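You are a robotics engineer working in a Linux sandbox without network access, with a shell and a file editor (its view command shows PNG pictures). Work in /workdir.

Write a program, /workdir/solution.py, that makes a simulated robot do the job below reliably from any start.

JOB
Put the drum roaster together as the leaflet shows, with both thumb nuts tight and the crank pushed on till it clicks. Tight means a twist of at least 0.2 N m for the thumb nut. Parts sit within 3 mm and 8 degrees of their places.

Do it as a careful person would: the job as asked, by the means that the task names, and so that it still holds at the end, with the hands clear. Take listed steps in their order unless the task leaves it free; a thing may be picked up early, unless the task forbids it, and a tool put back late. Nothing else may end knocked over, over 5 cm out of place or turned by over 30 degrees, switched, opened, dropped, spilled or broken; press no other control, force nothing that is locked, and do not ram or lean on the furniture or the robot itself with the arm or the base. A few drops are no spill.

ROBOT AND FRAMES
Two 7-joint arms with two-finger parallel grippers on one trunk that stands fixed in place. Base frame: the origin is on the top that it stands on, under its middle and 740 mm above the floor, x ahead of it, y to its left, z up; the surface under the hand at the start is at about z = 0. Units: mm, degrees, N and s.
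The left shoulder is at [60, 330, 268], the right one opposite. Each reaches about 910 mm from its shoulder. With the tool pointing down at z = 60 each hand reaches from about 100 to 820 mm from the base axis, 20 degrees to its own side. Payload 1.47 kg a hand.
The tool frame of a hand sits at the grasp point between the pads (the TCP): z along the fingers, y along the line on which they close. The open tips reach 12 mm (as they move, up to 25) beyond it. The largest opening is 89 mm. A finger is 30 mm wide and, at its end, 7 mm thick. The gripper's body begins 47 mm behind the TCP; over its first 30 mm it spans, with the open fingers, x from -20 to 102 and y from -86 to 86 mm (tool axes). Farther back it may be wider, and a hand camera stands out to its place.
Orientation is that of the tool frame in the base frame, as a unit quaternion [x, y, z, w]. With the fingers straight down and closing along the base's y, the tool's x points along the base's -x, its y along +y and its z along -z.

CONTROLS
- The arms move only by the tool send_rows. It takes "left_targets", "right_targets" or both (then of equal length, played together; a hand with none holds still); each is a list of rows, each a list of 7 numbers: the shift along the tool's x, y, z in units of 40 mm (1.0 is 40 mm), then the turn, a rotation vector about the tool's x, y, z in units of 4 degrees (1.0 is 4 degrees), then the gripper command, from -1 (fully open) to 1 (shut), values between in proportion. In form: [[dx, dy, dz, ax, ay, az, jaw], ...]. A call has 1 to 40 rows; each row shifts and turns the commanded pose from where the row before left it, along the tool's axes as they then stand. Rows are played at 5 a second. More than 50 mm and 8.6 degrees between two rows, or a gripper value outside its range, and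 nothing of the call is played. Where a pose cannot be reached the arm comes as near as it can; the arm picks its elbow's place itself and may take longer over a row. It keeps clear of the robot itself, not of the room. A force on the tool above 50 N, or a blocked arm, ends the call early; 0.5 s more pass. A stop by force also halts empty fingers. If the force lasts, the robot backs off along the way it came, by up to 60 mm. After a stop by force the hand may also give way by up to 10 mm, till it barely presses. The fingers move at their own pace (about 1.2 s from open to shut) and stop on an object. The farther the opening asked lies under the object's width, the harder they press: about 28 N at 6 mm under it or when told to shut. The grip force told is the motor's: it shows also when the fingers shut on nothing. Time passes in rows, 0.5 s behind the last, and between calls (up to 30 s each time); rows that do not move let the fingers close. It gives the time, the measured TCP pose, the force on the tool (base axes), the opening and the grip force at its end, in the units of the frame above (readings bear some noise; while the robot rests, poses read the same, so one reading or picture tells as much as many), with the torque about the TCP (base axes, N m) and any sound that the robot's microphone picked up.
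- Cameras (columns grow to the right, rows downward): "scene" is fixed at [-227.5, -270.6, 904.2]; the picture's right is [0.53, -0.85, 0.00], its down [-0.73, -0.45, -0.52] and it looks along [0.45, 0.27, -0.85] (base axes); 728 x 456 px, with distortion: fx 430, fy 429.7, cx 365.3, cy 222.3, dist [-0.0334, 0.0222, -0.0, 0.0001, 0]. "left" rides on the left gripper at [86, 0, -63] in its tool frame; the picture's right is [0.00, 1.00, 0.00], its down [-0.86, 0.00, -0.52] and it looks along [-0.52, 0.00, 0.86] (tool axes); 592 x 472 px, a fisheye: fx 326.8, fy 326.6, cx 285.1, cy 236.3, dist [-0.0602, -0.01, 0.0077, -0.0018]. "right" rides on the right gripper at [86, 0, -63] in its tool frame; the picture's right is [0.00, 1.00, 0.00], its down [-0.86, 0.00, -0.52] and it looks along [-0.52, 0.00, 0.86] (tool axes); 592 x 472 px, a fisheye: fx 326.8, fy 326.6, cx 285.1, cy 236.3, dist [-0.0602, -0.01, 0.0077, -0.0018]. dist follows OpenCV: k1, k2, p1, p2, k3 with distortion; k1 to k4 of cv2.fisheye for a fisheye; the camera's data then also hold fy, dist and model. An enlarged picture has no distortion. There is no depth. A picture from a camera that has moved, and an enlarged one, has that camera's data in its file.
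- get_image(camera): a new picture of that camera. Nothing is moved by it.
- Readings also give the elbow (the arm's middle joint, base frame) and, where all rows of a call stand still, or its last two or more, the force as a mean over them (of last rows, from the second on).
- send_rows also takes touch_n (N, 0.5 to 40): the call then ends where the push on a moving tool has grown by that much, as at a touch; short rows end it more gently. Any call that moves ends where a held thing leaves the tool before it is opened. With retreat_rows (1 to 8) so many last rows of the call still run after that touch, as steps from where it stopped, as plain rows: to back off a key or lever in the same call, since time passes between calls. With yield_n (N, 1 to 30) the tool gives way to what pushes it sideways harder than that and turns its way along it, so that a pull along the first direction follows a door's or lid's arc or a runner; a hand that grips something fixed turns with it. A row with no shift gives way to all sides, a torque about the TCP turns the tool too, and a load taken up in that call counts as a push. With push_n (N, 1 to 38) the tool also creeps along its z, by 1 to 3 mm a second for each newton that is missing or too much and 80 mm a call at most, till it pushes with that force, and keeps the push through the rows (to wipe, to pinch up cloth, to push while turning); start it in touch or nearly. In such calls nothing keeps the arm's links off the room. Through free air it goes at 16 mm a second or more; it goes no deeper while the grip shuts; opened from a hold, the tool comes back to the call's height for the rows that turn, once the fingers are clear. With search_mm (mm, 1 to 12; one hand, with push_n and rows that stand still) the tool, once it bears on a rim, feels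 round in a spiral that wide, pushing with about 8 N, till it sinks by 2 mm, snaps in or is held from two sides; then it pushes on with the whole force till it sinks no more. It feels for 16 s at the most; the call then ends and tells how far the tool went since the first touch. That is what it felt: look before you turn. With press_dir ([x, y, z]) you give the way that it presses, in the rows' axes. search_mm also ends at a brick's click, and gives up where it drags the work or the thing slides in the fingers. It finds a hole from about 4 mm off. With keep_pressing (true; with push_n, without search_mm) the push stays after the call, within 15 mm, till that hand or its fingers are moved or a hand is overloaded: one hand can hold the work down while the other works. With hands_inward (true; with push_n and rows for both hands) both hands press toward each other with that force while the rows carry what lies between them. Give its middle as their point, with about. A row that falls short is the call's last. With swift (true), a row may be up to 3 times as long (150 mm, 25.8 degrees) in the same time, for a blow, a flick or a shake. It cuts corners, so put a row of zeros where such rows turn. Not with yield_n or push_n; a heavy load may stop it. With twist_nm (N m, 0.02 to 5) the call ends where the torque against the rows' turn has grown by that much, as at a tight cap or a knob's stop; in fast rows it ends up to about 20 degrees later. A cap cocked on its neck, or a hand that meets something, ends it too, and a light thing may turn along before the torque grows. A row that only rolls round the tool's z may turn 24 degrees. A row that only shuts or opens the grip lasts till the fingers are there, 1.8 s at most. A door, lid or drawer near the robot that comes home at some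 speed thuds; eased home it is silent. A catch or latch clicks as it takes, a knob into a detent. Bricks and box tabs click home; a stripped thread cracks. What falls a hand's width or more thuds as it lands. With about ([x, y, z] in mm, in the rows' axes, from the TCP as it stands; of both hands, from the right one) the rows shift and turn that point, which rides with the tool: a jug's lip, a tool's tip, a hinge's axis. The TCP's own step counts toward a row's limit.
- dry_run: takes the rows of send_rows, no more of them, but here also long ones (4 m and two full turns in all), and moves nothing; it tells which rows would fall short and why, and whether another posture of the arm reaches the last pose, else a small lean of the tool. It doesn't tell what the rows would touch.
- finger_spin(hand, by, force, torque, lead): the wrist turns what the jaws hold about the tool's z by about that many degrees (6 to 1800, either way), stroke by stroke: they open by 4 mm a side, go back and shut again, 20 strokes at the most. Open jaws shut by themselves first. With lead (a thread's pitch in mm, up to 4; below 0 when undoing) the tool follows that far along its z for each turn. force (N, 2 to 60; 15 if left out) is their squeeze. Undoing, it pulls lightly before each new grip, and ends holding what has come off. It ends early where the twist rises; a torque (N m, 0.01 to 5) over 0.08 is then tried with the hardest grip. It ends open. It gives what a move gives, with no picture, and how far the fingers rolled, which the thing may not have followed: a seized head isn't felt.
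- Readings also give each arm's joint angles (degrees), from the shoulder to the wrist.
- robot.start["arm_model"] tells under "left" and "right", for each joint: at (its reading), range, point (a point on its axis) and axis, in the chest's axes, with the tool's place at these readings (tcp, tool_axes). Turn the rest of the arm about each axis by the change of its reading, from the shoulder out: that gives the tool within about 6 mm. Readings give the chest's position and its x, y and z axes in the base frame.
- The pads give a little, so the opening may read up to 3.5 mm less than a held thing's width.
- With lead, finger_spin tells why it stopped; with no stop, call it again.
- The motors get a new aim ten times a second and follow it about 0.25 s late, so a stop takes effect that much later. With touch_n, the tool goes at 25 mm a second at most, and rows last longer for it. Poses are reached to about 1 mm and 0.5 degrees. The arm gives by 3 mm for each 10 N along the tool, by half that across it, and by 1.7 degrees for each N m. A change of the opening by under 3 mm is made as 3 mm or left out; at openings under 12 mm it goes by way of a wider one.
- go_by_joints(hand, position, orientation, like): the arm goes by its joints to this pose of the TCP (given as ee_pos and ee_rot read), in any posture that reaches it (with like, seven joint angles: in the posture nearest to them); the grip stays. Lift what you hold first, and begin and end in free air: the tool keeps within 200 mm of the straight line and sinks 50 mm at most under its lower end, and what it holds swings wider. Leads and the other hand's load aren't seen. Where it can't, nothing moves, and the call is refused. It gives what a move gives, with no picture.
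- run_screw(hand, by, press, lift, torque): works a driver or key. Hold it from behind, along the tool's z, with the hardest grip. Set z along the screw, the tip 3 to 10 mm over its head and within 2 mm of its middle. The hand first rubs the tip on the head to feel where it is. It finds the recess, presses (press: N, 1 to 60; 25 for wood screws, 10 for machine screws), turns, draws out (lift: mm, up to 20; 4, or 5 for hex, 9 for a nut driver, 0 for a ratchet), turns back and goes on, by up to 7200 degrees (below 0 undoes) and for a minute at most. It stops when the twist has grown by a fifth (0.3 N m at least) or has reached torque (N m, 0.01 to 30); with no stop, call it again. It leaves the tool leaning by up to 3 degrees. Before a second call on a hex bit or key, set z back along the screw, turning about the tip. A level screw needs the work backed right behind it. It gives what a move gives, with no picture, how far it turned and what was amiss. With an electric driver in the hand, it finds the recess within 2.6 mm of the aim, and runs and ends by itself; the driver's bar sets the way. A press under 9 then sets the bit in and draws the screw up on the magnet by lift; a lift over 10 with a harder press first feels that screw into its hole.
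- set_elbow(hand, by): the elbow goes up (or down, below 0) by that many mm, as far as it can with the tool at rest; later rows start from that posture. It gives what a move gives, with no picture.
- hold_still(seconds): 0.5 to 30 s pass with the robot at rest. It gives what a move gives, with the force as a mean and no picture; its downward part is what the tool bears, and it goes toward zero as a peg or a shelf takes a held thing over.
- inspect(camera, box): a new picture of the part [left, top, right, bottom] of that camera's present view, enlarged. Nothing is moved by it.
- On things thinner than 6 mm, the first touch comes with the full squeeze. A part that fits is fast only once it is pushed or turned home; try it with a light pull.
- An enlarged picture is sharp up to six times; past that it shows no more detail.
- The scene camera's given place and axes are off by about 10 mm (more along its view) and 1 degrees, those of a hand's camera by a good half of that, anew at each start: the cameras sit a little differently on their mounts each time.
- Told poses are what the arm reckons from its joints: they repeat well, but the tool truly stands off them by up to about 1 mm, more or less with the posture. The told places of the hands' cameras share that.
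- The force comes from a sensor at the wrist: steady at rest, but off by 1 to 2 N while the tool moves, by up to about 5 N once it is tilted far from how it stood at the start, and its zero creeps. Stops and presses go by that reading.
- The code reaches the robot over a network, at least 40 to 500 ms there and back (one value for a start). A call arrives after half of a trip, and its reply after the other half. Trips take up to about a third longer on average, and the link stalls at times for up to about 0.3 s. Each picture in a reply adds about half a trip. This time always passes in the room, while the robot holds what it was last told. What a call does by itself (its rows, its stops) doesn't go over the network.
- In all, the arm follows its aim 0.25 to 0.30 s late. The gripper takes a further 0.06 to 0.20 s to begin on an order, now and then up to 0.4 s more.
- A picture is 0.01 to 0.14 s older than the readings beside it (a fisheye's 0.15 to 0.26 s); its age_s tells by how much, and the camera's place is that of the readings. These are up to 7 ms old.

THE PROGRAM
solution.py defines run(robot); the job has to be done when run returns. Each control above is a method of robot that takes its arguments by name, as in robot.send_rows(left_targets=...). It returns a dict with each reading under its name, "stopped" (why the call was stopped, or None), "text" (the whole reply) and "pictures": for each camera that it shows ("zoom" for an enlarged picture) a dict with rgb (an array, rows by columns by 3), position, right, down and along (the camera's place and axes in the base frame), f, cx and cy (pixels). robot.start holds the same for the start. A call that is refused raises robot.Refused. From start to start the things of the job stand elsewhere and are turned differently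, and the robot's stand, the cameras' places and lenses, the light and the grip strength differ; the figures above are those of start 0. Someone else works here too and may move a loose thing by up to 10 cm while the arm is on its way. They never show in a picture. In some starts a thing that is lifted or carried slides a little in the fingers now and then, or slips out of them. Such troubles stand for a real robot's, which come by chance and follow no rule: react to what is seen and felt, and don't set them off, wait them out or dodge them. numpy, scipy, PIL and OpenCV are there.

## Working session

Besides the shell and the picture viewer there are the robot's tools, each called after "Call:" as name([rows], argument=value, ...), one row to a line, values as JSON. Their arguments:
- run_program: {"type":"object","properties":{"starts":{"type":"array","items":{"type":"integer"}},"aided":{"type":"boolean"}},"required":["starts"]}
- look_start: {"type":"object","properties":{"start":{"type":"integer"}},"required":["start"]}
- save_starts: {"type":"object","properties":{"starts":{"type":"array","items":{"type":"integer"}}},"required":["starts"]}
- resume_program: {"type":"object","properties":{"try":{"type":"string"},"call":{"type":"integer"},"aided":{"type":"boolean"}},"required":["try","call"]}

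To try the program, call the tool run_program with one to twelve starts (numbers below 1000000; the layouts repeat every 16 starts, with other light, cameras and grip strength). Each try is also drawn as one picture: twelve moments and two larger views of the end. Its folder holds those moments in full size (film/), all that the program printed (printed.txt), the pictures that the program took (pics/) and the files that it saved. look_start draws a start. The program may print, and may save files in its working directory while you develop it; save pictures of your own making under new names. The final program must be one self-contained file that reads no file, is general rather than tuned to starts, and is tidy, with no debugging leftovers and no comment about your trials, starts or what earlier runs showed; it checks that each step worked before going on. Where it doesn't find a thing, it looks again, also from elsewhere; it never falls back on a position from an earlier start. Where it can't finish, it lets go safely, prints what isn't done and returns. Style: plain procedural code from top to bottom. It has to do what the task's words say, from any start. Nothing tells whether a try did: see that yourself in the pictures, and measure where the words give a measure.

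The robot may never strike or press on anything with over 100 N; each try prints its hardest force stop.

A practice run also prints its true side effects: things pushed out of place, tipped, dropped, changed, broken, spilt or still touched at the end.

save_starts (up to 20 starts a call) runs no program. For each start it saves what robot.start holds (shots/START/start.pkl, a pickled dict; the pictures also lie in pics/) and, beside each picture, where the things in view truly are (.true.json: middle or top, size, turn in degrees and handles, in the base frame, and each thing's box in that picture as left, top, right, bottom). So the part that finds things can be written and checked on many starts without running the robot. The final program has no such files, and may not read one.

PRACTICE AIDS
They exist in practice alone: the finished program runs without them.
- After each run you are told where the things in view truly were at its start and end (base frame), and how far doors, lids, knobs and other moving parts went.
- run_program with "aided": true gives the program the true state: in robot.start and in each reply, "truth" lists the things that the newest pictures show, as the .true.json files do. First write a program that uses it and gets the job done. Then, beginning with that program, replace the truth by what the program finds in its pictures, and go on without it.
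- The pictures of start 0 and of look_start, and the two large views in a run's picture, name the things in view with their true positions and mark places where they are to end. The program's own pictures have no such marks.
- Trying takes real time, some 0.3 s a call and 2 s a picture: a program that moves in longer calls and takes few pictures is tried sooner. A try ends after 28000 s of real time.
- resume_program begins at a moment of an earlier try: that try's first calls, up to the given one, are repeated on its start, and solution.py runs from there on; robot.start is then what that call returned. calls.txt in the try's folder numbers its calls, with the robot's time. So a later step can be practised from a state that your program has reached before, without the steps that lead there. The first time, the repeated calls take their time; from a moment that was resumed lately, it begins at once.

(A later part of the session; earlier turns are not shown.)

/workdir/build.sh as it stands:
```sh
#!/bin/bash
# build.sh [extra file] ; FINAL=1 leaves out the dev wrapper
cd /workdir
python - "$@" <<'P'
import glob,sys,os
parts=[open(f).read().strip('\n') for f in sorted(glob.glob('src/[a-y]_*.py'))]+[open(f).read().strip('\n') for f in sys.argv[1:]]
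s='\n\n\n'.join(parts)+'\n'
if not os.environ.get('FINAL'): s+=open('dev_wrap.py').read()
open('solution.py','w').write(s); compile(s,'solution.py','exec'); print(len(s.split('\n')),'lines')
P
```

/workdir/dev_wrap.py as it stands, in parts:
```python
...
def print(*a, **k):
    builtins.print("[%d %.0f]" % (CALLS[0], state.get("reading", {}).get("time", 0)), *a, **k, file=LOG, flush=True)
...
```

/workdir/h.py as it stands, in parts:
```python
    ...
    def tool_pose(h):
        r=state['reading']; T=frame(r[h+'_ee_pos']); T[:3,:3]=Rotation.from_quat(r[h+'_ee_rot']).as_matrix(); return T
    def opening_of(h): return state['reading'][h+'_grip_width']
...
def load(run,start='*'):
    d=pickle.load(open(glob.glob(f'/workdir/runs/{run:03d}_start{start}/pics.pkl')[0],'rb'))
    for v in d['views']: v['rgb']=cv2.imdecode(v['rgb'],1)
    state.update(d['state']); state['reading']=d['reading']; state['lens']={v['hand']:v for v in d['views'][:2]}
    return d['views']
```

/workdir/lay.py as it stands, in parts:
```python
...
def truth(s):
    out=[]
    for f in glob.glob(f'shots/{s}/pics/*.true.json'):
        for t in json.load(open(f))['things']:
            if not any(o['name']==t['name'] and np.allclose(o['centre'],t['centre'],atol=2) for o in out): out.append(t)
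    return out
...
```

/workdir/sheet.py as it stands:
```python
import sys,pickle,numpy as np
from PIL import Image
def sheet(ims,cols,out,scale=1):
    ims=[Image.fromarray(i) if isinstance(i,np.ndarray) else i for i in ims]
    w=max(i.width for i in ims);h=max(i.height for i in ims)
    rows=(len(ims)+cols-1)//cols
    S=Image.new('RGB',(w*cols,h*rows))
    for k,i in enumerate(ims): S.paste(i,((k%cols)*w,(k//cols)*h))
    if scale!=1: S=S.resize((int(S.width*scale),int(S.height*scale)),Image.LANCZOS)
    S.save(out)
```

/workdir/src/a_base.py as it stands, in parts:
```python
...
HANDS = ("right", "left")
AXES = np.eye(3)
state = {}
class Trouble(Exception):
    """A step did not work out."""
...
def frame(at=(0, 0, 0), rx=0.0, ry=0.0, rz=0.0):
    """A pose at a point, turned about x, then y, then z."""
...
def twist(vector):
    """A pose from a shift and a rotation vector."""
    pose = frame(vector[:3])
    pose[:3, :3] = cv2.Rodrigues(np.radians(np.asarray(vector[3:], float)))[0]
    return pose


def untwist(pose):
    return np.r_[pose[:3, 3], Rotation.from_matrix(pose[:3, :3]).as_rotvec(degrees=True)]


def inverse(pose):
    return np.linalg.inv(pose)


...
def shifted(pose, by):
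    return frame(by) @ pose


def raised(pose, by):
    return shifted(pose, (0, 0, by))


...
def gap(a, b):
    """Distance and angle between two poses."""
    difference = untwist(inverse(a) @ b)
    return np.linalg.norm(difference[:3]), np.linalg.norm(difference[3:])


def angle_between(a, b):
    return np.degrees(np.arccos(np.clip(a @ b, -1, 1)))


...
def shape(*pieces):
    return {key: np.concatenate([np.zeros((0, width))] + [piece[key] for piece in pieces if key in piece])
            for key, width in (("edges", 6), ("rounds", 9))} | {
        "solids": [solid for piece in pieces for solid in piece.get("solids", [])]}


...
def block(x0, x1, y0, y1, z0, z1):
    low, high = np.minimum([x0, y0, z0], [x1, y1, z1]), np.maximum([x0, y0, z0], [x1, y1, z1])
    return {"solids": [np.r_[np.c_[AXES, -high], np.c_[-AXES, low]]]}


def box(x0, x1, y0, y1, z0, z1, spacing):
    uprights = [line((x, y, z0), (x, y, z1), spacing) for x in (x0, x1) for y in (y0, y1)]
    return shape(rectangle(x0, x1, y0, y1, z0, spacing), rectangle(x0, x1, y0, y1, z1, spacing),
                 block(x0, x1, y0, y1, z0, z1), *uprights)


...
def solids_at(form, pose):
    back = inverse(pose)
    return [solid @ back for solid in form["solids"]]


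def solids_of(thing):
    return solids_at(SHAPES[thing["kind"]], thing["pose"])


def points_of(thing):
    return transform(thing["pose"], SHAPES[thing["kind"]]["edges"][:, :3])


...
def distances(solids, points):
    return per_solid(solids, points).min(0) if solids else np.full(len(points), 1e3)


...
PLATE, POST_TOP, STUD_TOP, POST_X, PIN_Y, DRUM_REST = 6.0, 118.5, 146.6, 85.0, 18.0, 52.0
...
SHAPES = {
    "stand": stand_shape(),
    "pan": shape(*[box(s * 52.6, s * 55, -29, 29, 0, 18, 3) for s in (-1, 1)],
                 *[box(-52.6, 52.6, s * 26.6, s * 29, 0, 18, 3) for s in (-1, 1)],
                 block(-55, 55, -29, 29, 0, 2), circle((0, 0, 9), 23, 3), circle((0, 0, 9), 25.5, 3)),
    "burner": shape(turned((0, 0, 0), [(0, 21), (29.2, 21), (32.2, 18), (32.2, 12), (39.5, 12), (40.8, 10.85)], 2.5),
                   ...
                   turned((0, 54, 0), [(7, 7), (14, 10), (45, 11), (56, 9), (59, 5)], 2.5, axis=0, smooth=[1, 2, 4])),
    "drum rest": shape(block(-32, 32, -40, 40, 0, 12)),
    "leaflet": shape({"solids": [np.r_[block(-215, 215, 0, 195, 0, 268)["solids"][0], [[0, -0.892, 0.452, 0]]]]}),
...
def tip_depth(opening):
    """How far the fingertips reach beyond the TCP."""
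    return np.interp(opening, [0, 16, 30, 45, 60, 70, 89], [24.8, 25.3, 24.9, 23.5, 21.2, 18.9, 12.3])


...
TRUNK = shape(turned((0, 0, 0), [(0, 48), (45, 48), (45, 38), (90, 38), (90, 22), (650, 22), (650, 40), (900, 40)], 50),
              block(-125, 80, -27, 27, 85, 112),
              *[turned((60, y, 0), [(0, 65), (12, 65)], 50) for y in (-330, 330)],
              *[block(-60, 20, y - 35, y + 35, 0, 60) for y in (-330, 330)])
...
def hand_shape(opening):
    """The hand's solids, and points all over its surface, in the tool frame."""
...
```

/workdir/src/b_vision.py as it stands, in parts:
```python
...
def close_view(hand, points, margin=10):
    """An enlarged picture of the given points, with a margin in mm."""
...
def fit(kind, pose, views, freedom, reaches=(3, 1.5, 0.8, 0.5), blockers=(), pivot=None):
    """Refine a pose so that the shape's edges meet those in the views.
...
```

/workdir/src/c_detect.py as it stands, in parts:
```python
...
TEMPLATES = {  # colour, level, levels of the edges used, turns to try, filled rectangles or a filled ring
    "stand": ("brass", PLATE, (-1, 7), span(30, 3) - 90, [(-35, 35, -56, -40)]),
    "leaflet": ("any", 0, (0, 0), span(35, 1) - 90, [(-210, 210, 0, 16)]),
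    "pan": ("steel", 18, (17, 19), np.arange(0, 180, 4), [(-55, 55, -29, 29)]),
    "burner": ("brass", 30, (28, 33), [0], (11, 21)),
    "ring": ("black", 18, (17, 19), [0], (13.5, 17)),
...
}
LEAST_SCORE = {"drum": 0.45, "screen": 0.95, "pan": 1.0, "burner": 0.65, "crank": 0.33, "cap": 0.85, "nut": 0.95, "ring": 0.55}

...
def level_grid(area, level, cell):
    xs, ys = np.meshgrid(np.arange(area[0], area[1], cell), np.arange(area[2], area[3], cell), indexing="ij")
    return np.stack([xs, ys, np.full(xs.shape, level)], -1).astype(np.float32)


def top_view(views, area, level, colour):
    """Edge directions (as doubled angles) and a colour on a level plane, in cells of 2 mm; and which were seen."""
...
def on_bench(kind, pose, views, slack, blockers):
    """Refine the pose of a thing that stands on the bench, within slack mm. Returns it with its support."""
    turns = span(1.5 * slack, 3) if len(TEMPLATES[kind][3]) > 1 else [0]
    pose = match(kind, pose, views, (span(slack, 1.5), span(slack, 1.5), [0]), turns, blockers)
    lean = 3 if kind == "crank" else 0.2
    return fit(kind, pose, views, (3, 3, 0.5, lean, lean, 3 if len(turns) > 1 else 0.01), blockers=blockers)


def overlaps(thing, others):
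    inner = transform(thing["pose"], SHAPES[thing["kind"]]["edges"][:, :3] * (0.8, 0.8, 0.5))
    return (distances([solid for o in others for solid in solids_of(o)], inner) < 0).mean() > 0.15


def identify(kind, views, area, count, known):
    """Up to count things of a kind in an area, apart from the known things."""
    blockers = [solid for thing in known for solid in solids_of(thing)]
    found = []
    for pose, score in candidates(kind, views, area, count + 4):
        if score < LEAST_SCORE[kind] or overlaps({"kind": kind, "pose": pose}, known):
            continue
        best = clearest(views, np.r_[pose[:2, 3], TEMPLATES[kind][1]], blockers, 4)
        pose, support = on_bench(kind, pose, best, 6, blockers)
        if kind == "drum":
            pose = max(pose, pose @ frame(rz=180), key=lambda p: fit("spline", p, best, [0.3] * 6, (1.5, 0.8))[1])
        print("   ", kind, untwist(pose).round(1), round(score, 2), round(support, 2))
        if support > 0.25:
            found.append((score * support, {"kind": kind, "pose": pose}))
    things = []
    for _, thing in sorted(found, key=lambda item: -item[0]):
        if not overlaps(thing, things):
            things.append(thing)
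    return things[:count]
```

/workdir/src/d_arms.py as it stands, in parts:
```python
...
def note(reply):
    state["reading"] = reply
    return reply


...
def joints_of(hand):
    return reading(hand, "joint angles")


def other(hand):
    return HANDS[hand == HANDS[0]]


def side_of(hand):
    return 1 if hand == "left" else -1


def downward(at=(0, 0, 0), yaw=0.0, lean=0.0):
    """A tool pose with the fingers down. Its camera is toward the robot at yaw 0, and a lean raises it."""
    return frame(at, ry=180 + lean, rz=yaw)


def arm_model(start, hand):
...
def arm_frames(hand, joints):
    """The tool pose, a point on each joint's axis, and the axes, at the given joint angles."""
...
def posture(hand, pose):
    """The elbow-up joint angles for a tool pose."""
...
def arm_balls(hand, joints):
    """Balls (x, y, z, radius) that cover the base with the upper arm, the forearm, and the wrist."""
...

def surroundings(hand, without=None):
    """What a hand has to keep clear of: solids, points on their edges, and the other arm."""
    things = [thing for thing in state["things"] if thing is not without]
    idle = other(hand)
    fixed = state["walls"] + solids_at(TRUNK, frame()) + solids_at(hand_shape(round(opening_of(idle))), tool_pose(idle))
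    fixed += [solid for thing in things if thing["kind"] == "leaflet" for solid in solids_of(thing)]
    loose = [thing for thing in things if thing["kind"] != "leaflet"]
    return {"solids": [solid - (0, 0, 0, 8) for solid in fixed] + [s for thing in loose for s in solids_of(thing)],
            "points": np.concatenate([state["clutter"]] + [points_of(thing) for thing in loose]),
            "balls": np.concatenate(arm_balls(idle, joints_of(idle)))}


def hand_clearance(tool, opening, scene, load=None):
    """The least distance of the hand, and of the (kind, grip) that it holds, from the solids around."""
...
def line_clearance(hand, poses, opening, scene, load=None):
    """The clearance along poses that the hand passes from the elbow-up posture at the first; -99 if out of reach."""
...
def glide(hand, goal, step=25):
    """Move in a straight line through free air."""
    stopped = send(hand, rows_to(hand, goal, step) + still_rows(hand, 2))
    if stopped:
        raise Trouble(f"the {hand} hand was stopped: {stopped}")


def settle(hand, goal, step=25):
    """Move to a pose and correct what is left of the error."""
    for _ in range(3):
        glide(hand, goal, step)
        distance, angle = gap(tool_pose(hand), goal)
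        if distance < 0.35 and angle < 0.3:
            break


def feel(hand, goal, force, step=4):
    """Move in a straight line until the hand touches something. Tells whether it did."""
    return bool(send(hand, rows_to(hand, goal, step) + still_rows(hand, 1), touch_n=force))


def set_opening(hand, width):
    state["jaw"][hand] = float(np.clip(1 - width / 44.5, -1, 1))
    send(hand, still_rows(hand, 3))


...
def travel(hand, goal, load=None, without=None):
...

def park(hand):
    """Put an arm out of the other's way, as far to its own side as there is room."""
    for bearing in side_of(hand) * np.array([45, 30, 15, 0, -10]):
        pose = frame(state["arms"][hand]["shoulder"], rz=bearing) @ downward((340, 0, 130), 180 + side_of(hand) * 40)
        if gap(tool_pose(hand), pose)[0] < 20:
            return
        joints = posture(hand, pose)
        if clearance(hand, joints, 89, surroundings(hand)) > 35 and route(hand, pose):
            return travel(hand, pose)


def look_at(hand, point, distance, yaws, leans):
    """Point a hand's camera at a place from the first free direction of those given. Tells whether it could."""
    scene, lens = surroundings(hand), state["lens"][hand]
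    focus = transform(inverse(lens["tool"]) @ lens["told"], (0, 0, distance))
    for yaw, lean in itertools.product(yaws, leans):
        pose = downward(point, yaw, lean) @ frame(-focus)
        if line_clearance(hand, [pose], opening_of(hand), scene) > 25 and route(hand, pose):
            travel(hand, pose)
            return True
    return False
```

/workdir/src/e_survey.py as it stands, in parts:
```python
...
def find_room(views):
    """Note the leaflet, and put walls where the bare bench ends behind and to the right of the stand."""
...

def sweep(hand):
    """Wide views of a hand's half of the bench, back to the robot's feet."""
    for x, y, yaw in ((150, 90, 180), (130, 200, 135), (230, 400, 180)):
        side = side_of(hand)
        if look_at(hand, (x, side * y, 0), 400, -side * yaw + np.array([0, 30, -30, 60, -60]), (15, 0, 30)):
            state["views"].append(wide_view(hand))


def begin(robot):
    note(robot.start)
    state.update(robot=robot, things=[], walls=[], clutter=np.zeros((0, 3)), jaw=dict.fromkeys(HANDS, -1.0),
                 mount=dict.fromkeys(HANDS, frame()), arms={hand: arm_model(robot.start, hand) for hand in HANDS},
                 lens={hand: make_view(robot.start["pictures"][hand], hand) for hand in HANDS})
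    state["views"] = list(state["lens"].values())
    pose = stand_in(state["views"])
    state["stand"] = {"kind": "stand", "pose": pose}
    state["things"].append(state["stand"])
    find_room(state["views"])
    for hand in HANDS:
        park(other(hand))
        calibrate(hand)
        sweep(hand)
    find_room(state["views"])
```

```bash
cd /workdir; python - <<'E'
p='src/c_detect.py'; s=open(p).read()
s=s.replace('[:, :3] * (0.8, 0.8, 0.5))','[:, :3] * (0.8, 0.8, 0.5) + (0, 0, 3))')
s=s.replace("if support > 0.25:","if support > 0.3:").replace('"ring": 0.55','"ring": 0.65')
open(p,'w').write(s)
p='src/e_survey.py'; s=open(p).read()
s=s.replace('''def begin(robot):''','''def kit_area():
    x, y = state["stand"]["pose"][:2, 3]
    return -60, x + 260, y - 540, y + 500


def take_stock(views):
    """Add the parts that are not yet accounted for and that the views show."""
    for kind in LEAST_SCORE:
        missing = 1 + (kind in ("cap", "nut")) - sum(thing["kind"] == kind for thing in state["things"])
        if missing:
            found = identify(kind, views, kit_area(), missing, state["things"])
            state["things"] += found
            if kind == "drum" and found and not any(thing["kind"] == "drum rest" for thing in state["things"]):
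                state["things"].append({"kind": "drum rest", "pose": raised(found[0]["pose"], -DRUM_REST)})


def begin(robot):''')
s=s.replace('''        sweep(hand)
    find_room(state["views"])''','''        sweep(hand)
    find_room(state["views"])
    take_stock(state["views"])''')
open(p,'w').write(s)
p='src/a_base.py'; s=open(p).read()
s=s.replace('shape(block(-32, 32, -40, 40, 0, 12))','box(-40, 40, -32, 32, 0, 12, 10)')
open(p,'w').write(s)
E
cat > src/f_handling.py <<'E'
# ---------------------------------------------------------------- choosing grasps
# A hold is a spot between the fingertips in the part's frame, the hand's yaws there and the part's width.

ALL_ROUND = np.arange(0, 360, 15)
SYMMETRY = {"pan": (0, 180), "cap": (0, 180), "burner": ALL_ROUND, "ring": ALL_ROUND, "nut": ALL_ROUND}
FITTING_HOLDS = {
    "pan": [((0, 0, 3.5), (90,), 51)],
    "burner": [((0, 0, 12), (90,), 42)],
    "ring": [((0, 0, 3.5), (90,), 34)],
    "screen": [((0, 11.7, 70), (0, 180), 2.6)],
    "drum": [((63.6, 0, -7), (180,), 22), ((-63.6, 0, -7), (0,), 22)],
    "cap": [((0, 0, 2.5), (180,), 54)],
    "nut": [((0, 0, 3.5), (90,), 25)],
    "crank": [((23.5, 0, -8.5), (0, 180), 22)],
}
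OTHER_HOLDS = {
    "pan": [((x, 0, 3), (0, 180), 58) for x in (0, 25)] + [((53.8, 0, 5), (90, 270), 2.4)],
    "screen": [((x, 11.7, 70), (0, 180), 2.6) for x in (-35, 35)] + [((x, -8, 70), (90, 270), 2.6) for x in (-60.7, 60.7)],
    "cap": [((0, 0, 2.5), (90,), 16)],
    "crank": [((30, 54, -8.5), (0, 180), 21), ((10.5, 0, -8.5), (90, 270), 21), ((30, 54, -8.5), (90, 270), 58)],
}
HOVER, PLAY = 70.0, 12.0


def grasp_pose(spot, yaw, lean, width):
    """The tool in the part's frame, with the low corner of its fingertips close to the spot."""
    corner = 12 * np.clip(lean / 30, -1, 1)
    lift = (15 - abs(corner)) * np.sin(np.radians(abs(lean)))
    return raised(downward(spot, yaw, lean), lift) @ frame((corner, 0, -tip_depth(width)))


def approach(tool, length=HOVER):
    return [tool @ frame((0, 0, -back)) for back in np.linspace(length, 0, 2 + int(length / 25))]


def pick_clearance(plan, pose, scene):
    """How much room there is to come down on a part at a pose, and to lift it."""
    hand, opening, poses = plan["hand"], plan["width"] + PLAY, approach(pose @ inverse(plan["grip"]))
    least = hand_clearance(poses[-1], opening, scene)
    if least > 1:
        least = line_clearance(hand, poses, opening, scene)
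    if least > 1:
        least = min(least, *[hand_clearance(p, plan["width"], scene, load_of(plan)) + 4 for p in poses[:-1]])
    return least


def load_of(plan):
    return plan["thing"]["kind"], plan["grip"]


def plans_for(thing, holds, lean, seat=None):
    """The ways to pick a part up, roomiest first. With a seat, only those in which the hand can reach that too."""
    kind, plans = thing["kind"], []
    itself = {"solids": SHAPES[kind]["solids"], "points": SHAPES[kind]["edges"][:, :3]}
    for hand in HANDS:
        scene = surroundings(hand, thing, parked=True)
        for spot, yaws, width in holds:
            for yaw in yaws:
                tool = grasp_pose(spot, yaw, lean, width)
                fingers = solids_at(hand_shape(round(width + PLAY)), tool)
                if lean and distances(fingers, itself["points"]).min() < 1:
                    continue
                if seat is not None and any(posture(hand, raised(seat @ tool, z)) is None for z in (0, 100)):
                    continue
                for spin in SYMMETRY.get(kind, (0,)):
                    plan = {"thing": thing, "hand": hand, "grip": inverse(tool), "width": width, "spin": frame(rz=spin)}
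                    pose = thing["pose"] @ plan["spin"]
                    room = pick_clearance(plan, pose, scene)
                    if room > 2:
                        joints = posture(hand, pose @ tool)
                        strain = 99 if joints is None else abs(joints[3] - 135) / 15 + max(0, abs(joints[6]) - 110) / 20
                        failures = sum(h == hand and max(gap(p, pose @ tool)) < 20 for h, p in state["failed"])
                        plans.append(plan | {"merit": min(room, 15) - strain - 12 * failures})
    return sorted(plans, key=lambda plan: -plan["merit"])


def open_places(thing):
    """Places on the bare bench with plenty of room around them, nearest to a part first."""
    area = kit_area()
    field, known = top_view(state["views"], area, 0, "bare")
    bare = cv2.medianBlur(np.uint8(known & (field[..., 2] > 0.4)), 5)
    roomy = 2 * cv2.distanceTransform(bare, cv2.DIST_L2, 3)[::12, ::12]
    places = level_grid(area, 3, 2)[::12, ::12]
    size = np.linalg.norm(np.ptp(SHAPES[thing["kind"]]["edges"][:, :2], axis=0)) / 2
    places = places[roomy > size + 15]
    solids = [solid for o in state["things"] if o is not thing for solid in solids_of(o)]
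    places = places[np.minimum(distances(solids, places), distances(solids, places + (0, 0, 50))) > size + 25]
    return sorted(places, key=lambda place: np.linalg.norm(place - thing["pose"][:3, 3]))


def better_place(plan, seat):
    """A pose on the bench where a held part can be put down and then taken in the way that its seat needs."""
    thing, hand = plan["thing"], plan["hand"]
    kind, shoulder = thing["kind"], state["arms"][hand]["shoulder"]
    scene, lying = surroundings(hand, thing, parked=True), thing["pose"]
    middle = points_of(thing).mean(0)
    try:
        for place in [p for p in open_places(thing) if 250 < np.linalg.norm((p - shoulder)[:2]) < 600][:60]:
            for turn in (0, 45, -45, 90, -90, 135, -135, 180):
                thing["pose"] = frame((*place[:2], 0), rz=turn) @ shifted(lying, -middle * (1, 1, 0))
                if pick_clearance(plan, thing["pose"] @ plan["spin"], scene) > 12 and any(
                        p["merit"] > 8 for p in plans_for(thing, FITTING_HOLDS[kind], 0, seat)):
                    return thing["pose"] @ plan["spin"]
    finally:
        thing["pose"] = lying
    return None


def choose_plan(things, seat):
    """A grasp that suits the seat, or else one to move a part to a better place first."""
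    kind = things[0]["kind"]
    direct = [plan for thing in things for plan in plans_for(thing, FITTING_HOLDS[kind], 0, seat)]
    direct.sort(key=lambda plan: -plan["merit"])
    if direct and direct[0]["merit"] > 0:
        return direct[0]
    holds = FITTING_HOLDS[kind] + OTHER_HOLDS.get(kind, [])
    indirect = [plan | {"merit": plan["merit"] - abs(lean) / 8} for lean in (0, 15, -15, 25, 35, 45, 55)
                for plan in plans_for(things[0], holds, lean) if kind != "drum"]
    for plan in sorted(indirect, key=lambda plan: -plan["merit"])[:6]:
        place = better_place(plan, seat)
        if place is not None:
            return plan | {"place": place}
    if direct:
        return direct[0]
    raise Trouble(f"there is no room to grasp the {kind}")
E
python - <<'E'
p='/workdir/src/d_arms.py'; s=open(p).read()
s=s.replace('''def surroundings(hand, without=None):
    """What a hand has to keep clear of: solids, points on their edges, and the other arm."""''','''def surroundings(hand, without=None, parked=False):
    """What a hand has to keep clear of: solids, points on their edges, and the other arm, as it is or parked."""''')
s=s.replace('''    fixed = state["walls"] + solids_at(TRUNK, frame()) + solids_at(hand_shape(round(opening_of(idle))), tool_pose(idle))
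''','''    joints = parking(idle) if parked else joints_of(idle)
    fixed = state["walls"] + TRUNK["solids"] + solids_at(hand_shape(89), arm_frames(idle, joints)[0])
''').replace('arm_balls(idle, joints_of(idle))','arm_balls(idle, joints)')
s=s.replace('''def surroundings(''','''def parking(hand):
    """The posture in which an arm waits: as far to its own side as the walls leave room."""
    for bearing in side_of(hand) * np.array([45, 30, 15, 0, -15]):
        pose = frame(state["arms"][hand]["shoulder"], rz=bearing) @ downward((380, 0, 130), 180)
        joints = posture(hand, pose)
        balls = np.concatenate(arm_balls(hand, joints)[1:])
        if (distances(state["walls"], balls[:, :3]) - balls[:, 3]).min() > 90:
            break
    return joints


def surroundings(''',1)
i=s.index("def park(hand)"); j=s.index("def look_at")
s=s[:i]+'''def park(hand):
    pose = arm_frames(hand, parking(hand))[0]
    if gap(tool_pose(hand), pose)[0] > 20:
        travel(hand, pose)


'''+s[j:]
open(p,'w').write(s)
p='/workdir/src/e_survey.py'; s=open(p).read()
s=s.replace("things=[], walls=[],","things=[], walls=[], failed=[],")
open(p,'w').write(s)
E
cat > t8.py <<'E'
exec(open('h.py').read())
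STANDS={0:(349.5,-3.2,-96.1),1:(350,-168.7,-94.9),2:(357,-101,-86),3:(322,-67,-94.4),4:(314.4,-121,-97),5:(326,-14,-90),6:(365,-72,-86.8),7:(351.7,-175.7,-96.9),8:(327,8,-93.6),9:(327,-78,-95.3),10:(340,-35,-91.3),11:(372,-89,-83.8),12:(370.3,-48.7,-90.6),13:(345,20,-94.7),14:(318.8,134.1,-86.2),15:(323,37,-85.1)}
SE=[('pan',frame()),('burner',frame((0,0,2))),('ring',frame((0,0,34))),('screen',frame((0,43.3,0))),('drum',frame((0,0,119))),('cap',frame((-85,0,118.5),rz=180)),('cap',frame((85,0,118.5))),('nut',frame((-85,18,132.5))),('nut',frame((85,18,132.5))),('crank',frame((101.5,0,119)))]
def world(s):
    st=pickle.load(open(f'shots/{s}/start.pkl','rb')); note(st)
    x,y,a=STANDS[s]; S=frame((x,y,6),rz=a)
    state.update(arms={h:arm_model(st,h) for h in HANDS},failed=[],clutter=np.zeros((0,3)),stand={'kind':'stand','pose':S},walls=[np.array([p])@inverse(S) for p in ((-1,0,0,625),(0,-1,0,380))])
    T=[state['stand']]
    for t in truth(s):
        k=t['name'].split()[-1]; c=t['centre']
        if 'mill' in t['name'] or k not in TEMPLATES: continue
        P=frame((c[0],c[1],0),rz=t['yaw'])
        if k=='leaflet': P=P@frame((0,-96.5,0))
        if k=='drum': P=P@frame((0,-8.7,52),rz=90); T.append({'kind':'drum rest','pose':raised(P,-52)})
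        if k=='crank': P=P@frame(rz=-90)@frame((-29.5,-27,11))
        T.append({'kind':k,'pose':P})
    state['things']=T
def open_places(thing):
    places=level_grid(kit_area(),3,24).reshape(-1,3); places=places[places[:,0]>60]
    size = np.linalg.norm(np.ptp(SHAPES[thing["kind"]]["edges"][:, :2], axis=0)) / 2
    solids = [solid for o in state["things"] if o is not thing for solid in solids_of(o)]+TRUNK['solids']+state['walls']
    places = places[np.minimum(distances(solids, places), distances(solids, places + (0, 0, 50))) > size + 25]
    return sorted(places, key=lambda place: np.linalg.norm(place - thing["pose"][:3, 3]))
if __name__=='__main__':
  for s in map(int,sys.argv[1:]):
    world(s); out=[]
    for k,se in SE:
        seat=state['stand']['pose']@se; t0=time.time()
        th=[t for t in state['things'] if t['kind']==k and not t.get('seated')]
        try:
            p=choose_plan(th,seat); t=p['thing']; lean=round(angle_between(inverse(p['grip'])[:3,2],-AXES[2]))
            out.append(f"{k} {p['hand'][0]} {p['merit']:.0f}"+(f" [MOVE lean {lean} w{p['width']} {t['pose'][:2,3].round()}->{p['place'][:2,3].round()} {time.time()-t0:.0f}s]" if 'place' in p else ''))
        except Trouble as e: out.append(f'{k} FAIL'); t=th[0]
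        t.update(pose=seat,seated=True)
    print(s,', '.join(out),flush=True)
E
time (python t8.py 0 1 2 3 4 5 6 7 > v/o1.txt 2>&1 &  python t8.py 8 9 10 11 12 13 14 15 > v/o2.txt 2>&1; wait); cat v/o1.txt v/o2.txt
```

```text
0 pan r 8, burner r 12, ring l 8 [MOVE lean 35 w34 [  62. -173.]->[ 132. -111.] 44s], screen r 14, drum r 14, cap FAIL, cap r 6 [MOVE lean 45 w16 [214. 364.]->[180. 201.] 3s], nut l 14, nut r 3, crank r 0 [MOVE lean 15 w21 [ 315. -139.]->[ 226. -129.] 3s]
1 pan l 6, burner l 12, ring r 11 [MOVE lean 15 w34 [ 134. -537.]->[ 156. -565.] 10s], screen l 15, drum r 14, cap r 14, cap l 13 [MOVE lean 15 w16 [383. -12.]->[372.  11.] 5s], nut l 14, nut l 12, crank r 11 [MOVE lean 15 w58 [ 205. -374.]->[ 229. -476.] 2s]
2 pan l 4, burner l 14, ring r 13, screen r 14, drum r 14, cap r 1 [MOVE lean 15 w54 [307.  31.]->[252.  55.] 2s], cap l 13 [MOVE lean 15 w16 [426.  70.]->[420.  79.] 3s], nut r 14, nut r 9, crank l 3 [MOVE lean 45 w58 [ 149. -399.]->[ 232. -261.] 3s]
3 pan l 14, burner l 13, ring r 13, screen l 15, drum r 13, cap r 14, cap r 6 [MOVE lean 0 w16 [450. -11.]->[444.  89.] 4s], nut l 11 [MOVE lean 15 w25 [ 138. -233.]->[ 180. -199.] 20s], nut l 3 [MOVE lean 15 w25 [241. -15.]->[204.  -7.] 16s], crank l -0 [MOVE lean 45 w58 [ 121. -402.]->[155.  51.] 10s]
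4 pan r 5, burner l 10, ring l 5 [MOVE lean 55 w34 [ 101. -227.]->[276. 131.] 17s], screen l 14, drum r 13, cap l 6 [MOVE lean 35 w16 [141. -20.]->[180.  11.] 6s], cap l 12 [MOVE lean 15 w16 [322.  35.]->[324.  59.] 4s], nut l 15, nut l 11, crank r 6 [MOVE lean 35 w21 [ -10. -225.]->[152. -34.] 2s]
5 pan l 15, burner r 14, ring l 9 [MOVE lean 15 w34 [ 201. -321.]->[ 204. -146.] 11s], screen l 13 [MOVE lean 0 w2.6 [246. 323.]->[326. 340.] 1s], drum r 14, cap r 13 [MOVE lean 0 w16 [332. 166.]->[324. 166.] 7s], cap FAIL, nut r 15, nut l 10 [MOVE lean 15 w25 [ 55. 153.]->[156.  94.] 13s], crank r 13
6 pan l 14, burner r 12, ring r 11 [MOVE lean 15 w34 [ 249. -455.]->[ 276. -468.] 6s], screen l 11, drum r 14, cap l 15, cap l 1 [MOVE lean 25 w54 [488.  26.]->[468. 108.] 4s], nut l 13, nut l 13, crank l 11 [MOVE lean 15 w21 [ 159. -263.]->[ 226. -186.] 4s]
7 pan l 13, burner r 14, ring l 5 [MOVE lean 25 w34 [ 190. -353.]->[ 204. -236.] 4s], screen r 15, drum r 14, cap r 14, cap r 14, nut r 15, nut l 8 [MOVE lean 25 w25 [ 112. -216.]->[ 180. -188.] 10s], crank r 12
8 pan r 5, burner r 13, ring r 11, screen l 14, drum l 13, cap l 13, cap r 12 [MOVE lean 15 w54 [202. 254.]->[204. 236.] 4s], nut l 13, nut r 7, crank l 5 [MOVE lean 35 w21 [ 172. -360.]->[198. -74.] 11s]
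9 pan r 11, burner l 15, ring r 15, screen l 11 [MOVE lean 15 w2.6 [ 41. 158.]->[ 108. -132.] 2s], drum r 14, cap r 14, cap r 13, nut FAIL, nut r 12 [MOVE lean 15 w25 [138.  29.]->[156.  30.] 17s], crank r 12
10 pan l 11 [MOVE lean 15 w2.4 [ 90. 122.]->[300. 409.] 5s], burner l 14, ring r 10 [MOVE lean 15 w34 [ 238. -345.]->[ 324. -335.] 6s], screen l 13, drum r 12, cap r 15, cap l 7, nut l 15, nut r 8 [MOVE lean 25 w25 [190. 313.]->[204. 241.] 3s], crank l 14
11 pan l 14 [MOVE lean 0 w2.4 [ 139. -184.]->[ 156. -149.] 8s], burner l 14, ring r 14, screen r 13, drum r 14, cap l 14, cap l 4 [MOVE lean 55 w16 [122.  -9.]->[180.  43.] 5s], nut l 15, nut r 15, crank r 15
12 pan r 14, burner l 14, ring r 14, screen l 14, drum r 15, cap l 13, cap FAIL, nut l 13, nut r 2, crank r 15
13 pan r 6, burner l 5, ring l 9 [MOVE lean 35 w34 [  86. -181.]->[ 132. -112.] 35s], screen l 15, drum r 14, cap l 13, cap r 11 [MOVE lean 15 w16 [169. 227.]->[180. 200.] 3s], nut l 14, nut l 13, crank l 6 [MOVE lean 45 w22 [ 173. -345.]->[ 206. -268.] 1s]
14 pan r 5 [MOVE lean 45 w2.4 [124.  46.]->[ 300. -238.] 9s], burner l 12, ring l 15, screen l 12 [MOVE lean 0 w2.6 [221. 432.]->[234. 530.] 2s], drum r 15, cap l 13, cap r 10 [MOVE lean 25 w54 [180. 222.]->[180. 194.] 3s], nut l 4, nut l 0 [MOVE lean 25 w25 [261. 263.]->[324. 338.] 11s], crank l 12 [MOVE lean 25 w21 [ 112. -106.]->[167. -92.] 3s]
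15 pan l 4, burner r 12 [MOVE lean 15 w42 [164. 237.]->[132. 121.] 28s], ring l 6, screen l 12, drum r 14, cap l 14, cap l 13, nut r 14, nut l 12, crank l 12 [MOVE lean 15 w58 [  82. -188.]->[ 165. -215.] 12s]
real	5m0.761s
user	9m57.307s
sys	0m0.385s
```

```bash
cd /workdir; python - <<'E'
p='src/f_handling.py'; s=open(p).read()
i=s.index("    indirect = ["); j=s.index("    if direct:\n        return direct[0]\n    raise")
s=s[:i]+'''    indirect = []
    for lean in (0, 15, 25, 35, -15, 45, 55):
        if kind != "drum" and not any(plan["merit"] > 9 for plan in indirect):
            indirect += [plan | {"merit": plan["merit"] - abs(lean) / 8} for plan in plans_for(things[0], holds, lean)]
    for plan in sorted(indirect, key=lambda plan: -plan["merit"])[:6]:
        place = better_place(plan, seat)
        if place is not None:
            return plan | {"place": place}
'''+s[j:]
s=s.replace("np.arange(0, 360, 15)","np.arange(0, 360, 20)")
s+='''

# ---------------------------------------------------------------- picking up

def blockers_for(thing):
    return [solid for o in state["things"] if o is not thing and gap(o["pose"], thing["pose"])[0] < 350
            for solid in solids_of(o)]


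def sight(hand, thing, slack):
    """Measure closely where a part stands on the bench. Tells whether it is within slack mm of where it was."""
    view = close_view(hand, points_of(thing), slack + 6)
    pose, support = on_bench(thing["kind"], thing["pose"], [view], slack, blockers_for(thing))
    print("  sight", thing["kind"], untwist(inverse(thing["pose"]) @ pose).round(2), round(support, 2))
    if support > 0.3:
        thing["pose"] = pose
    return support > 0.3


def pick_up(plan):
    hand, thing, width = plan["hand"], plan["thing"], plan["width"]
    kind = thing["kind"]
    thing["pose"] = thing["pose"] @ plan["spin"]

    def tool(back):
        return thing["pose"] @ inverse(plan["grip"]) @ frame((0, 0, -back))

    park(other(hand))
    set_opening(hand, width + PLAY)
    travel(hand, tool(HOVER))
    for back, slack in ((25, 9), (0, 3)):
        if not sight(hand, thing, slack):
            raise Trouble(f"the {kind} is not where it was")
        if feel(hand, tool(back), 6, 5):
            raise Trouble(f"the fingers met something on the way to the {kind}")
        settle(hand, tool(back))
    set_opening(hand, 0)
    if not width - 3.5 < opening_of(hand) < width + 2:
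        raise Trouble(f"the {kind} was not grasped properly")
    grip = inverse(tool_pose(hand)) @ thing["pose"]
    plan["grip"] = shifted(plan["grip"], (grip - plan["grip"])[:3, 3] * (1, 0, 1))
    state["held"] = plan
    start = tool_pose(hand)
    glide(hand, raised(start, 8), 4)
    glide(hand, start @ frame((0, 0, -HOVER)), 15)
    check_grip(plan)


def check_grip(plan, view=None):
    """Measure how the part sits in the hand."""
    hand, thing = plan["hand"], plan["thing"]
    tool = tool_pose(hand)
    thing["pose"] = tool @ plan["grip"]
    view = view or close_view(hand, points_of(thing))
    pivot = tool @ frame((0, 0, tip_depth(plan["width"]) - 6))
    pose, support = fit(thing["kind"], thing["pose"], [view], (1.5, 0.5, 1, 0.5, 2, 1), blockers=blockers_for(thing), pivot=pivot)
    print("  grip", thing["kind"], untwist(inverse(pivot) @ pose @ inverse(thing["pose"]) @ pivot).round(2), round(support, 2))
    if support < 0.25:
        raise Trouble(f"the {thing['kind']} has slipped")
    thing["pose"], plan["grip"] = pose, inverse(tool) @ pose


def let_go(plan, back):
    hand, thing = plan["hand"], plan["thing"]
    thing["pose"], state["held"] = tool_pose(hand) @ plan["grip"], None
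    set_opening(hand, plan["width"] + 5)
    glide(hand, tool_pose(hand) @ frame((0, 0, -back)), 15)


def put_down(plan, place):
    hand = plan["hand"]
    tool = place @ inverse(plan["grip"])
    travel(hand, tool @ frame((0, 0, -HOVER)), load_of(plan), plan["thing"])
    check_grip(plan)
    tool = place @ inverse(plan["grip"])
    if not feel(hand, raised(tool, 5), 6, 5):
        feel(hand, raised(tool, -8), 3, 1)
    let_go(plan, HOVER)
'''
open(p,'w').write(s)
p='src/d_arms.py'; s=open(p).read()
i=s.index("def settle("); j=s.index("def feel(")
s=s[:i]+'''def settle(hand, goal, step=15):
    """Move to a pose and correct what is left of the error."""
    for _ in range(4):
        distance, angle = gap(tool_pose(hand), goal)
        if distance < 0.45 and angle < 0.4:
            break
        share = 1 if distance > 2 or angle > 1 else 0.7
        glide(hand, tool_pose(hand) @ twist(share * untwist(inverse(tool_pose(hand)) @ goal)), step)


'''+s[j:]
open(p,'w').write(s)
E
cat > src/g_job.py <<'E'
# ---------------------------------------------------------------- the assembly

AXIS = POST_TOP + 0.3
STEPS = [  # the part, its seat on the stand, how far above that it starts to engage, and from how high it comes
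    ("pan", frame(), 7, 150),
    ("burner", frame((0, 0, 2)), 7, 140),
    ("ring", frame((0, 0, 34.2)), 10, 115),
    ("screen", frame((0, 43.3, 0)), 16, 90),
    ("drum", frame((0, 0, AXIS)), 12, 90),
    ("cap", frame((-POST_X, 0, POST_TOP), rz=180), 28.5, 70),
    ("cap", frame((POST_X, 0, POST_TOP)), 28.5, 70),
    ("nut", frame((-POST_X, PIN_Y, POST_TOP + 14), rz=-90), 14.5, 60),
    ("nut", frame((POST_X, PIN_Y, POST_TOP + 14), rz=90), 14.5, 60),
    ("crank", frame((101.5, 0, AXIS)), 16, 50),
]


def line_up(plan, seat, offset):
    """Bring the held part to an offset from its seat, and measure it and the stand in one picture."""
    hand, thing, stand = plan["hand"], plan["thing"], state["stand"]
    settle(hand, seat_tool(plan, seat, offset))
    thing["pose"] = tool_pose(hand) @ plan["grip"]
    view = close_view(hand, np.r_[points_of(thing), points_of(thing | {"pose": stand["pose"] @ seat})], 25)
    check_grip(plan, view)
    pose, support = fit("stand", stand["pose"], [view], (0.7, 0.7, 0.5, 0.05, 0.05, 0.1), (1.5, 0.8, 0.5), blockers_for(stand))
    print("  stand", untwist(inverse(stand["pose"]) @ pose).round(2), round(support, 2))
    if support > 0.3:
        stand["pose"] = pose


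def seat_tool(plan, seat, offset):
    return state["stand"]["pose"] @ frame(offset) @ seat @ inverse(plan["grip"])


def offset_from(plan, seat):
    return (inverse(state["stand"]["pose"]) @ tool_pose(plan["hand"]) @ plan["grip"] - seat)[:3, 3]


def lower_into(plan, seat, entry):
    hand = plan["hand"]
    line_up(plan, seat, (0, 0, entry + 12))
    settle(hand, seat_tool(plan, seat, (0, 0, entry + 3)))
    feel(hand, raised(tool_pose(hand), -entry - 8), 5, 2)
    print("  seated", offset_from(plan, seat))


def inspect_seat(hand, thing, seat):
    thing["pose"] = state["stand"]["pose"] @ seat
    view = close_view(hand, points_of(thing))
    pose, support = fit(thing["kind"], thing["pose"], [view], (2, 2, 2, 3, 3, 3), blockers=blockers_for(thing))
    print("  inspect", thing["kind"], untwist(inverse(thing["pose"]) @ pose).round(2), round(support, 2))


def fit_part(kind, seat, entry, height):
    while True:
        things = [thing for thing in state["things"] if thing["kind"] == kind and not thing.get("seated")]
        plan = choose_plan(things, state["stand"]["pose"] @ seat)
        print(kind, plan["hand"], plan["width"], round(plan["merit"]), "place" in plan)
        pick_up(plan)
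        if "place" not in plan:
            break
        put_down(plan, plan["place"])
    travel(plan["hand"], seat_tool(plan, seat, (0, 0, height)), load_of(plan), plan["thing"])
    line_up(plan, seat, (0, 0, height))
    lower_into(plan, seat, entry)
    let_go(plan, height)
    inspect_seat(plan["hand"], plan["thing"], seat)
    plan["thing"]["seated"] = True
E
cat > x1.py <<'E'
def run(robot):
    begin(robot)
    for step in STEPS[:7]:
        fit_part(*step)
E
./build.sh x1.py
```

```text
1332 lines
```

Call:
run_program(starts=[11,8], aided=true)

```text
start 11: the program ran to its end; ended at 357 s after 205 calls; force stops 0; side effects: none; picture: runs/008_start11/film.png
truly, at the start (base frame, mm): chaff pan middle [139.0, -184.0, 9.0], turned 33.0 degrees; spirit burner middle [466.0, 59.0, 21.0], turned -100.0 degrees; flame ring middle [323.0, 110.0, 9.0], turned -150.0 degrees; wind screen middle [155.0, 164.0, 48.0], turned -56.0 degrees; roasting drum middle [391.0, -308.0, 52.0], turned -84.0 degrees; bearing cap middle [392.0, 298.0, 7.0], turned -17.0 degrees; bearing cap middle [122.0, -9.0, 7.0], turned 129.0 degrees; thumb nut middle [238.0, -61.0, 7.0], turned 171.0 degrees; thumb nut middle [265.0, 81.0, 7.0], turned 163.0 degrees; roaster crank middle [477.0, -412.0, 11.0], turned -110.0 degrees; drum rest middle [382.0, -309.0, 6.0], turned -84.0 degrees; leaflet middle [637.0, -22.0, 133.0], turned -85.0 degrees
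truly, at the end (base frame, mm): chaff pan middle [374.0, -86.0, 15.0], turned 96.0 degrees; spirit burner middle [375.0, -86.0, 30.0], turned 17.0 degrees; flame ring middle [375.0, -85.0, 51.0], turned -33.0 degrees; wind screen middle [155.0, 164.0, 48.0], turned -56.0 degrees; roasting drum middle [391.0, -308.0, 52.0], turned -84.0 degrees; bearing cap middle [392.0, 298.0, 7.0], turned -17.0 degrees; bearing cap middle [122.0, -9.0, 7.0], turned 129.0 degrees; thumb nut middle [238.0, -61.0, 7.0], turned 171.0 degrees; thumb nut middle [265.0, 81.0, 7.0], turned 163.0 degrees; roaster crank middle [477.0, -412.0, 11.0], turned -110.0 degrees; leaflet middle [637.0, -22.0, 133.0], turned -85.0 degrees; drum rest middle [382.0, -309.0, 6.0], turned -84.0 degrees; burr spindle middle [380.0, 509.0, 67.0], turned -83.0 degrees; leaflet middle [559.0, 691.0, 133.0], turned -83.0 degrees; drilled block middle [380.0, 509.0, 10.0], turned -83.0 degrees; grounds drawer middle [238.0, 482.0, 22.0], turned -83.0 degrees
Traceback (most recent call last):
  File "solution.py", line 874, in travel
    reply = note(state["robot"].go_by_joints(
                 ~~~~~~~~~~~~~~~~~~~~~~~~~~~^
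  File "solution.py", line 1304, in call
    r = getattr(self.r, name)(**k)
Refused: it found no way there; nothing moved

During handling of the above exception, another exception occurred:

Traceback (most recent call last):
  File "solution.py", line 1325, in run
    _run(Spy(robot))
    ~~~~^^^^^^^^^^^^
  File "solution.py", line 1287, in run
    fit_part(*step)
    ~~~~~~~~^^^^^^^
  File "solution.py", line 1272, in fit_part
    pick_up(plan)
    ~~~~~~~^^^^^^
  File "solution.py", line 1163, in pick_up
    travel(hand, tool(HOVER))
    ~~~~~~^^^^^^^^^^^^^^^^^^^
  File "solution.py", line 878, in travel
    raise Trouble(f"the {hand} arm refused a move: {refusal}")
<run_path>.Trouble: the right arm refused a move: it found no way there; nothing moved

start 8: the program ran to its end; ended at 312 s after 220 calls; force stops 0; side effects: roaster drum is still touched; picture: runs/008_start8/film.png
truly, at the start (base frame, mm): chaff pan middle [163.0, 174.0, 9.0], turned 1.0 degrees; spirit burner middle [459.0, -10.0, 21.0], turned 58.0 degrees; flame ring middle [106.0, -97.0, 9.0], turned 78.0 degrees; wind screen middle [423.0, 266.0, 48.0], turned -101.0 degrees; roasting drum middle [269.0, -193.0, 52.0], turned -91.0 degrees; bearing cap middle [141.0, 88.0, 7.0], turned 180.0 degrees; bearing cap middle [202.0, 254.0, 7.0], turned -84.0 degrees; thumb nut middle [328.0, 173.0, 7.0], turned -128.0 degrees; thumb nut middle [350.0, 218.0, 7.0], turned 162.0 degrees; roaster crank middle [193.0, -326.0, 11.0], turned 106.0 degrees; leaflet middle [600.0, -43.0, 133.0], turned -95.0 degrees; drum rest middle [260.0, -193.0, 6.0], turned -91.0 degrees
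truly, at the end (base frame, mm): chaff pan middle [333.0, 11.0, 15.0], turned 86.0 degrees; spirit burner middle [334.0, 11.0, 30.0], turned 83.0 degrees; flame ring middle [334.0, 11.0, 51.0], turned -76.0 degrees; wind screen middle [377.0, 7.0, 54.0], turned -94.0 degrees; roasting drum middle [271.0, -192.0, 122.0], turned -91.0 degrees; bearing cap middle [141.0, 88.0, 7.0], turned 180.0 degrees; bearing cap middle [202.0, 254.0, 7.0], turned -84.0 degrees; thumb nut middle [328.0, 173.0, 7.0], turned -128.0 degrees; thumb nut middle [350.0, 218.0, 7.0], turned 162.0 degrees; roaster crank middle [193.0, -326.0, 11.0], turned 106.0 degrees; drum rest middle [260.0, -192.0, 6.0], turned -91.0 degrees; leaflet middle [600.0, -43.0, 133.0], turned -95.0 degrees
Traceback (most recent call last):
  File "solution.py", line 1325, in run
    _run(Spy(robot))
    ~~~~^^^^^^^^^^^^
  File "solution.py", line 1287, in run
    fit_part(*step)
    ~~~~~~~~^^^^^^^
  File "solution.py", line 1276, in fit_part
    travel(plan["hand"], seat_tool(plan, seat, (0, 0, height)), load_of(plan), plan["thing"])
    ~~~~~~^^^^^^^^^^^^^^^^^^^^^^^^^^^^^^^^^^^^^^^^^^^^^^^^^^^^^^^^^^^^^^^^^^^^^^^^^^^^^^^^^^^
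  File "solution.py", line 870, in travel
    raise Trouble(f"no free way for the {hand} hand")
<run_path>.Trouble: no free way for the left hand
```

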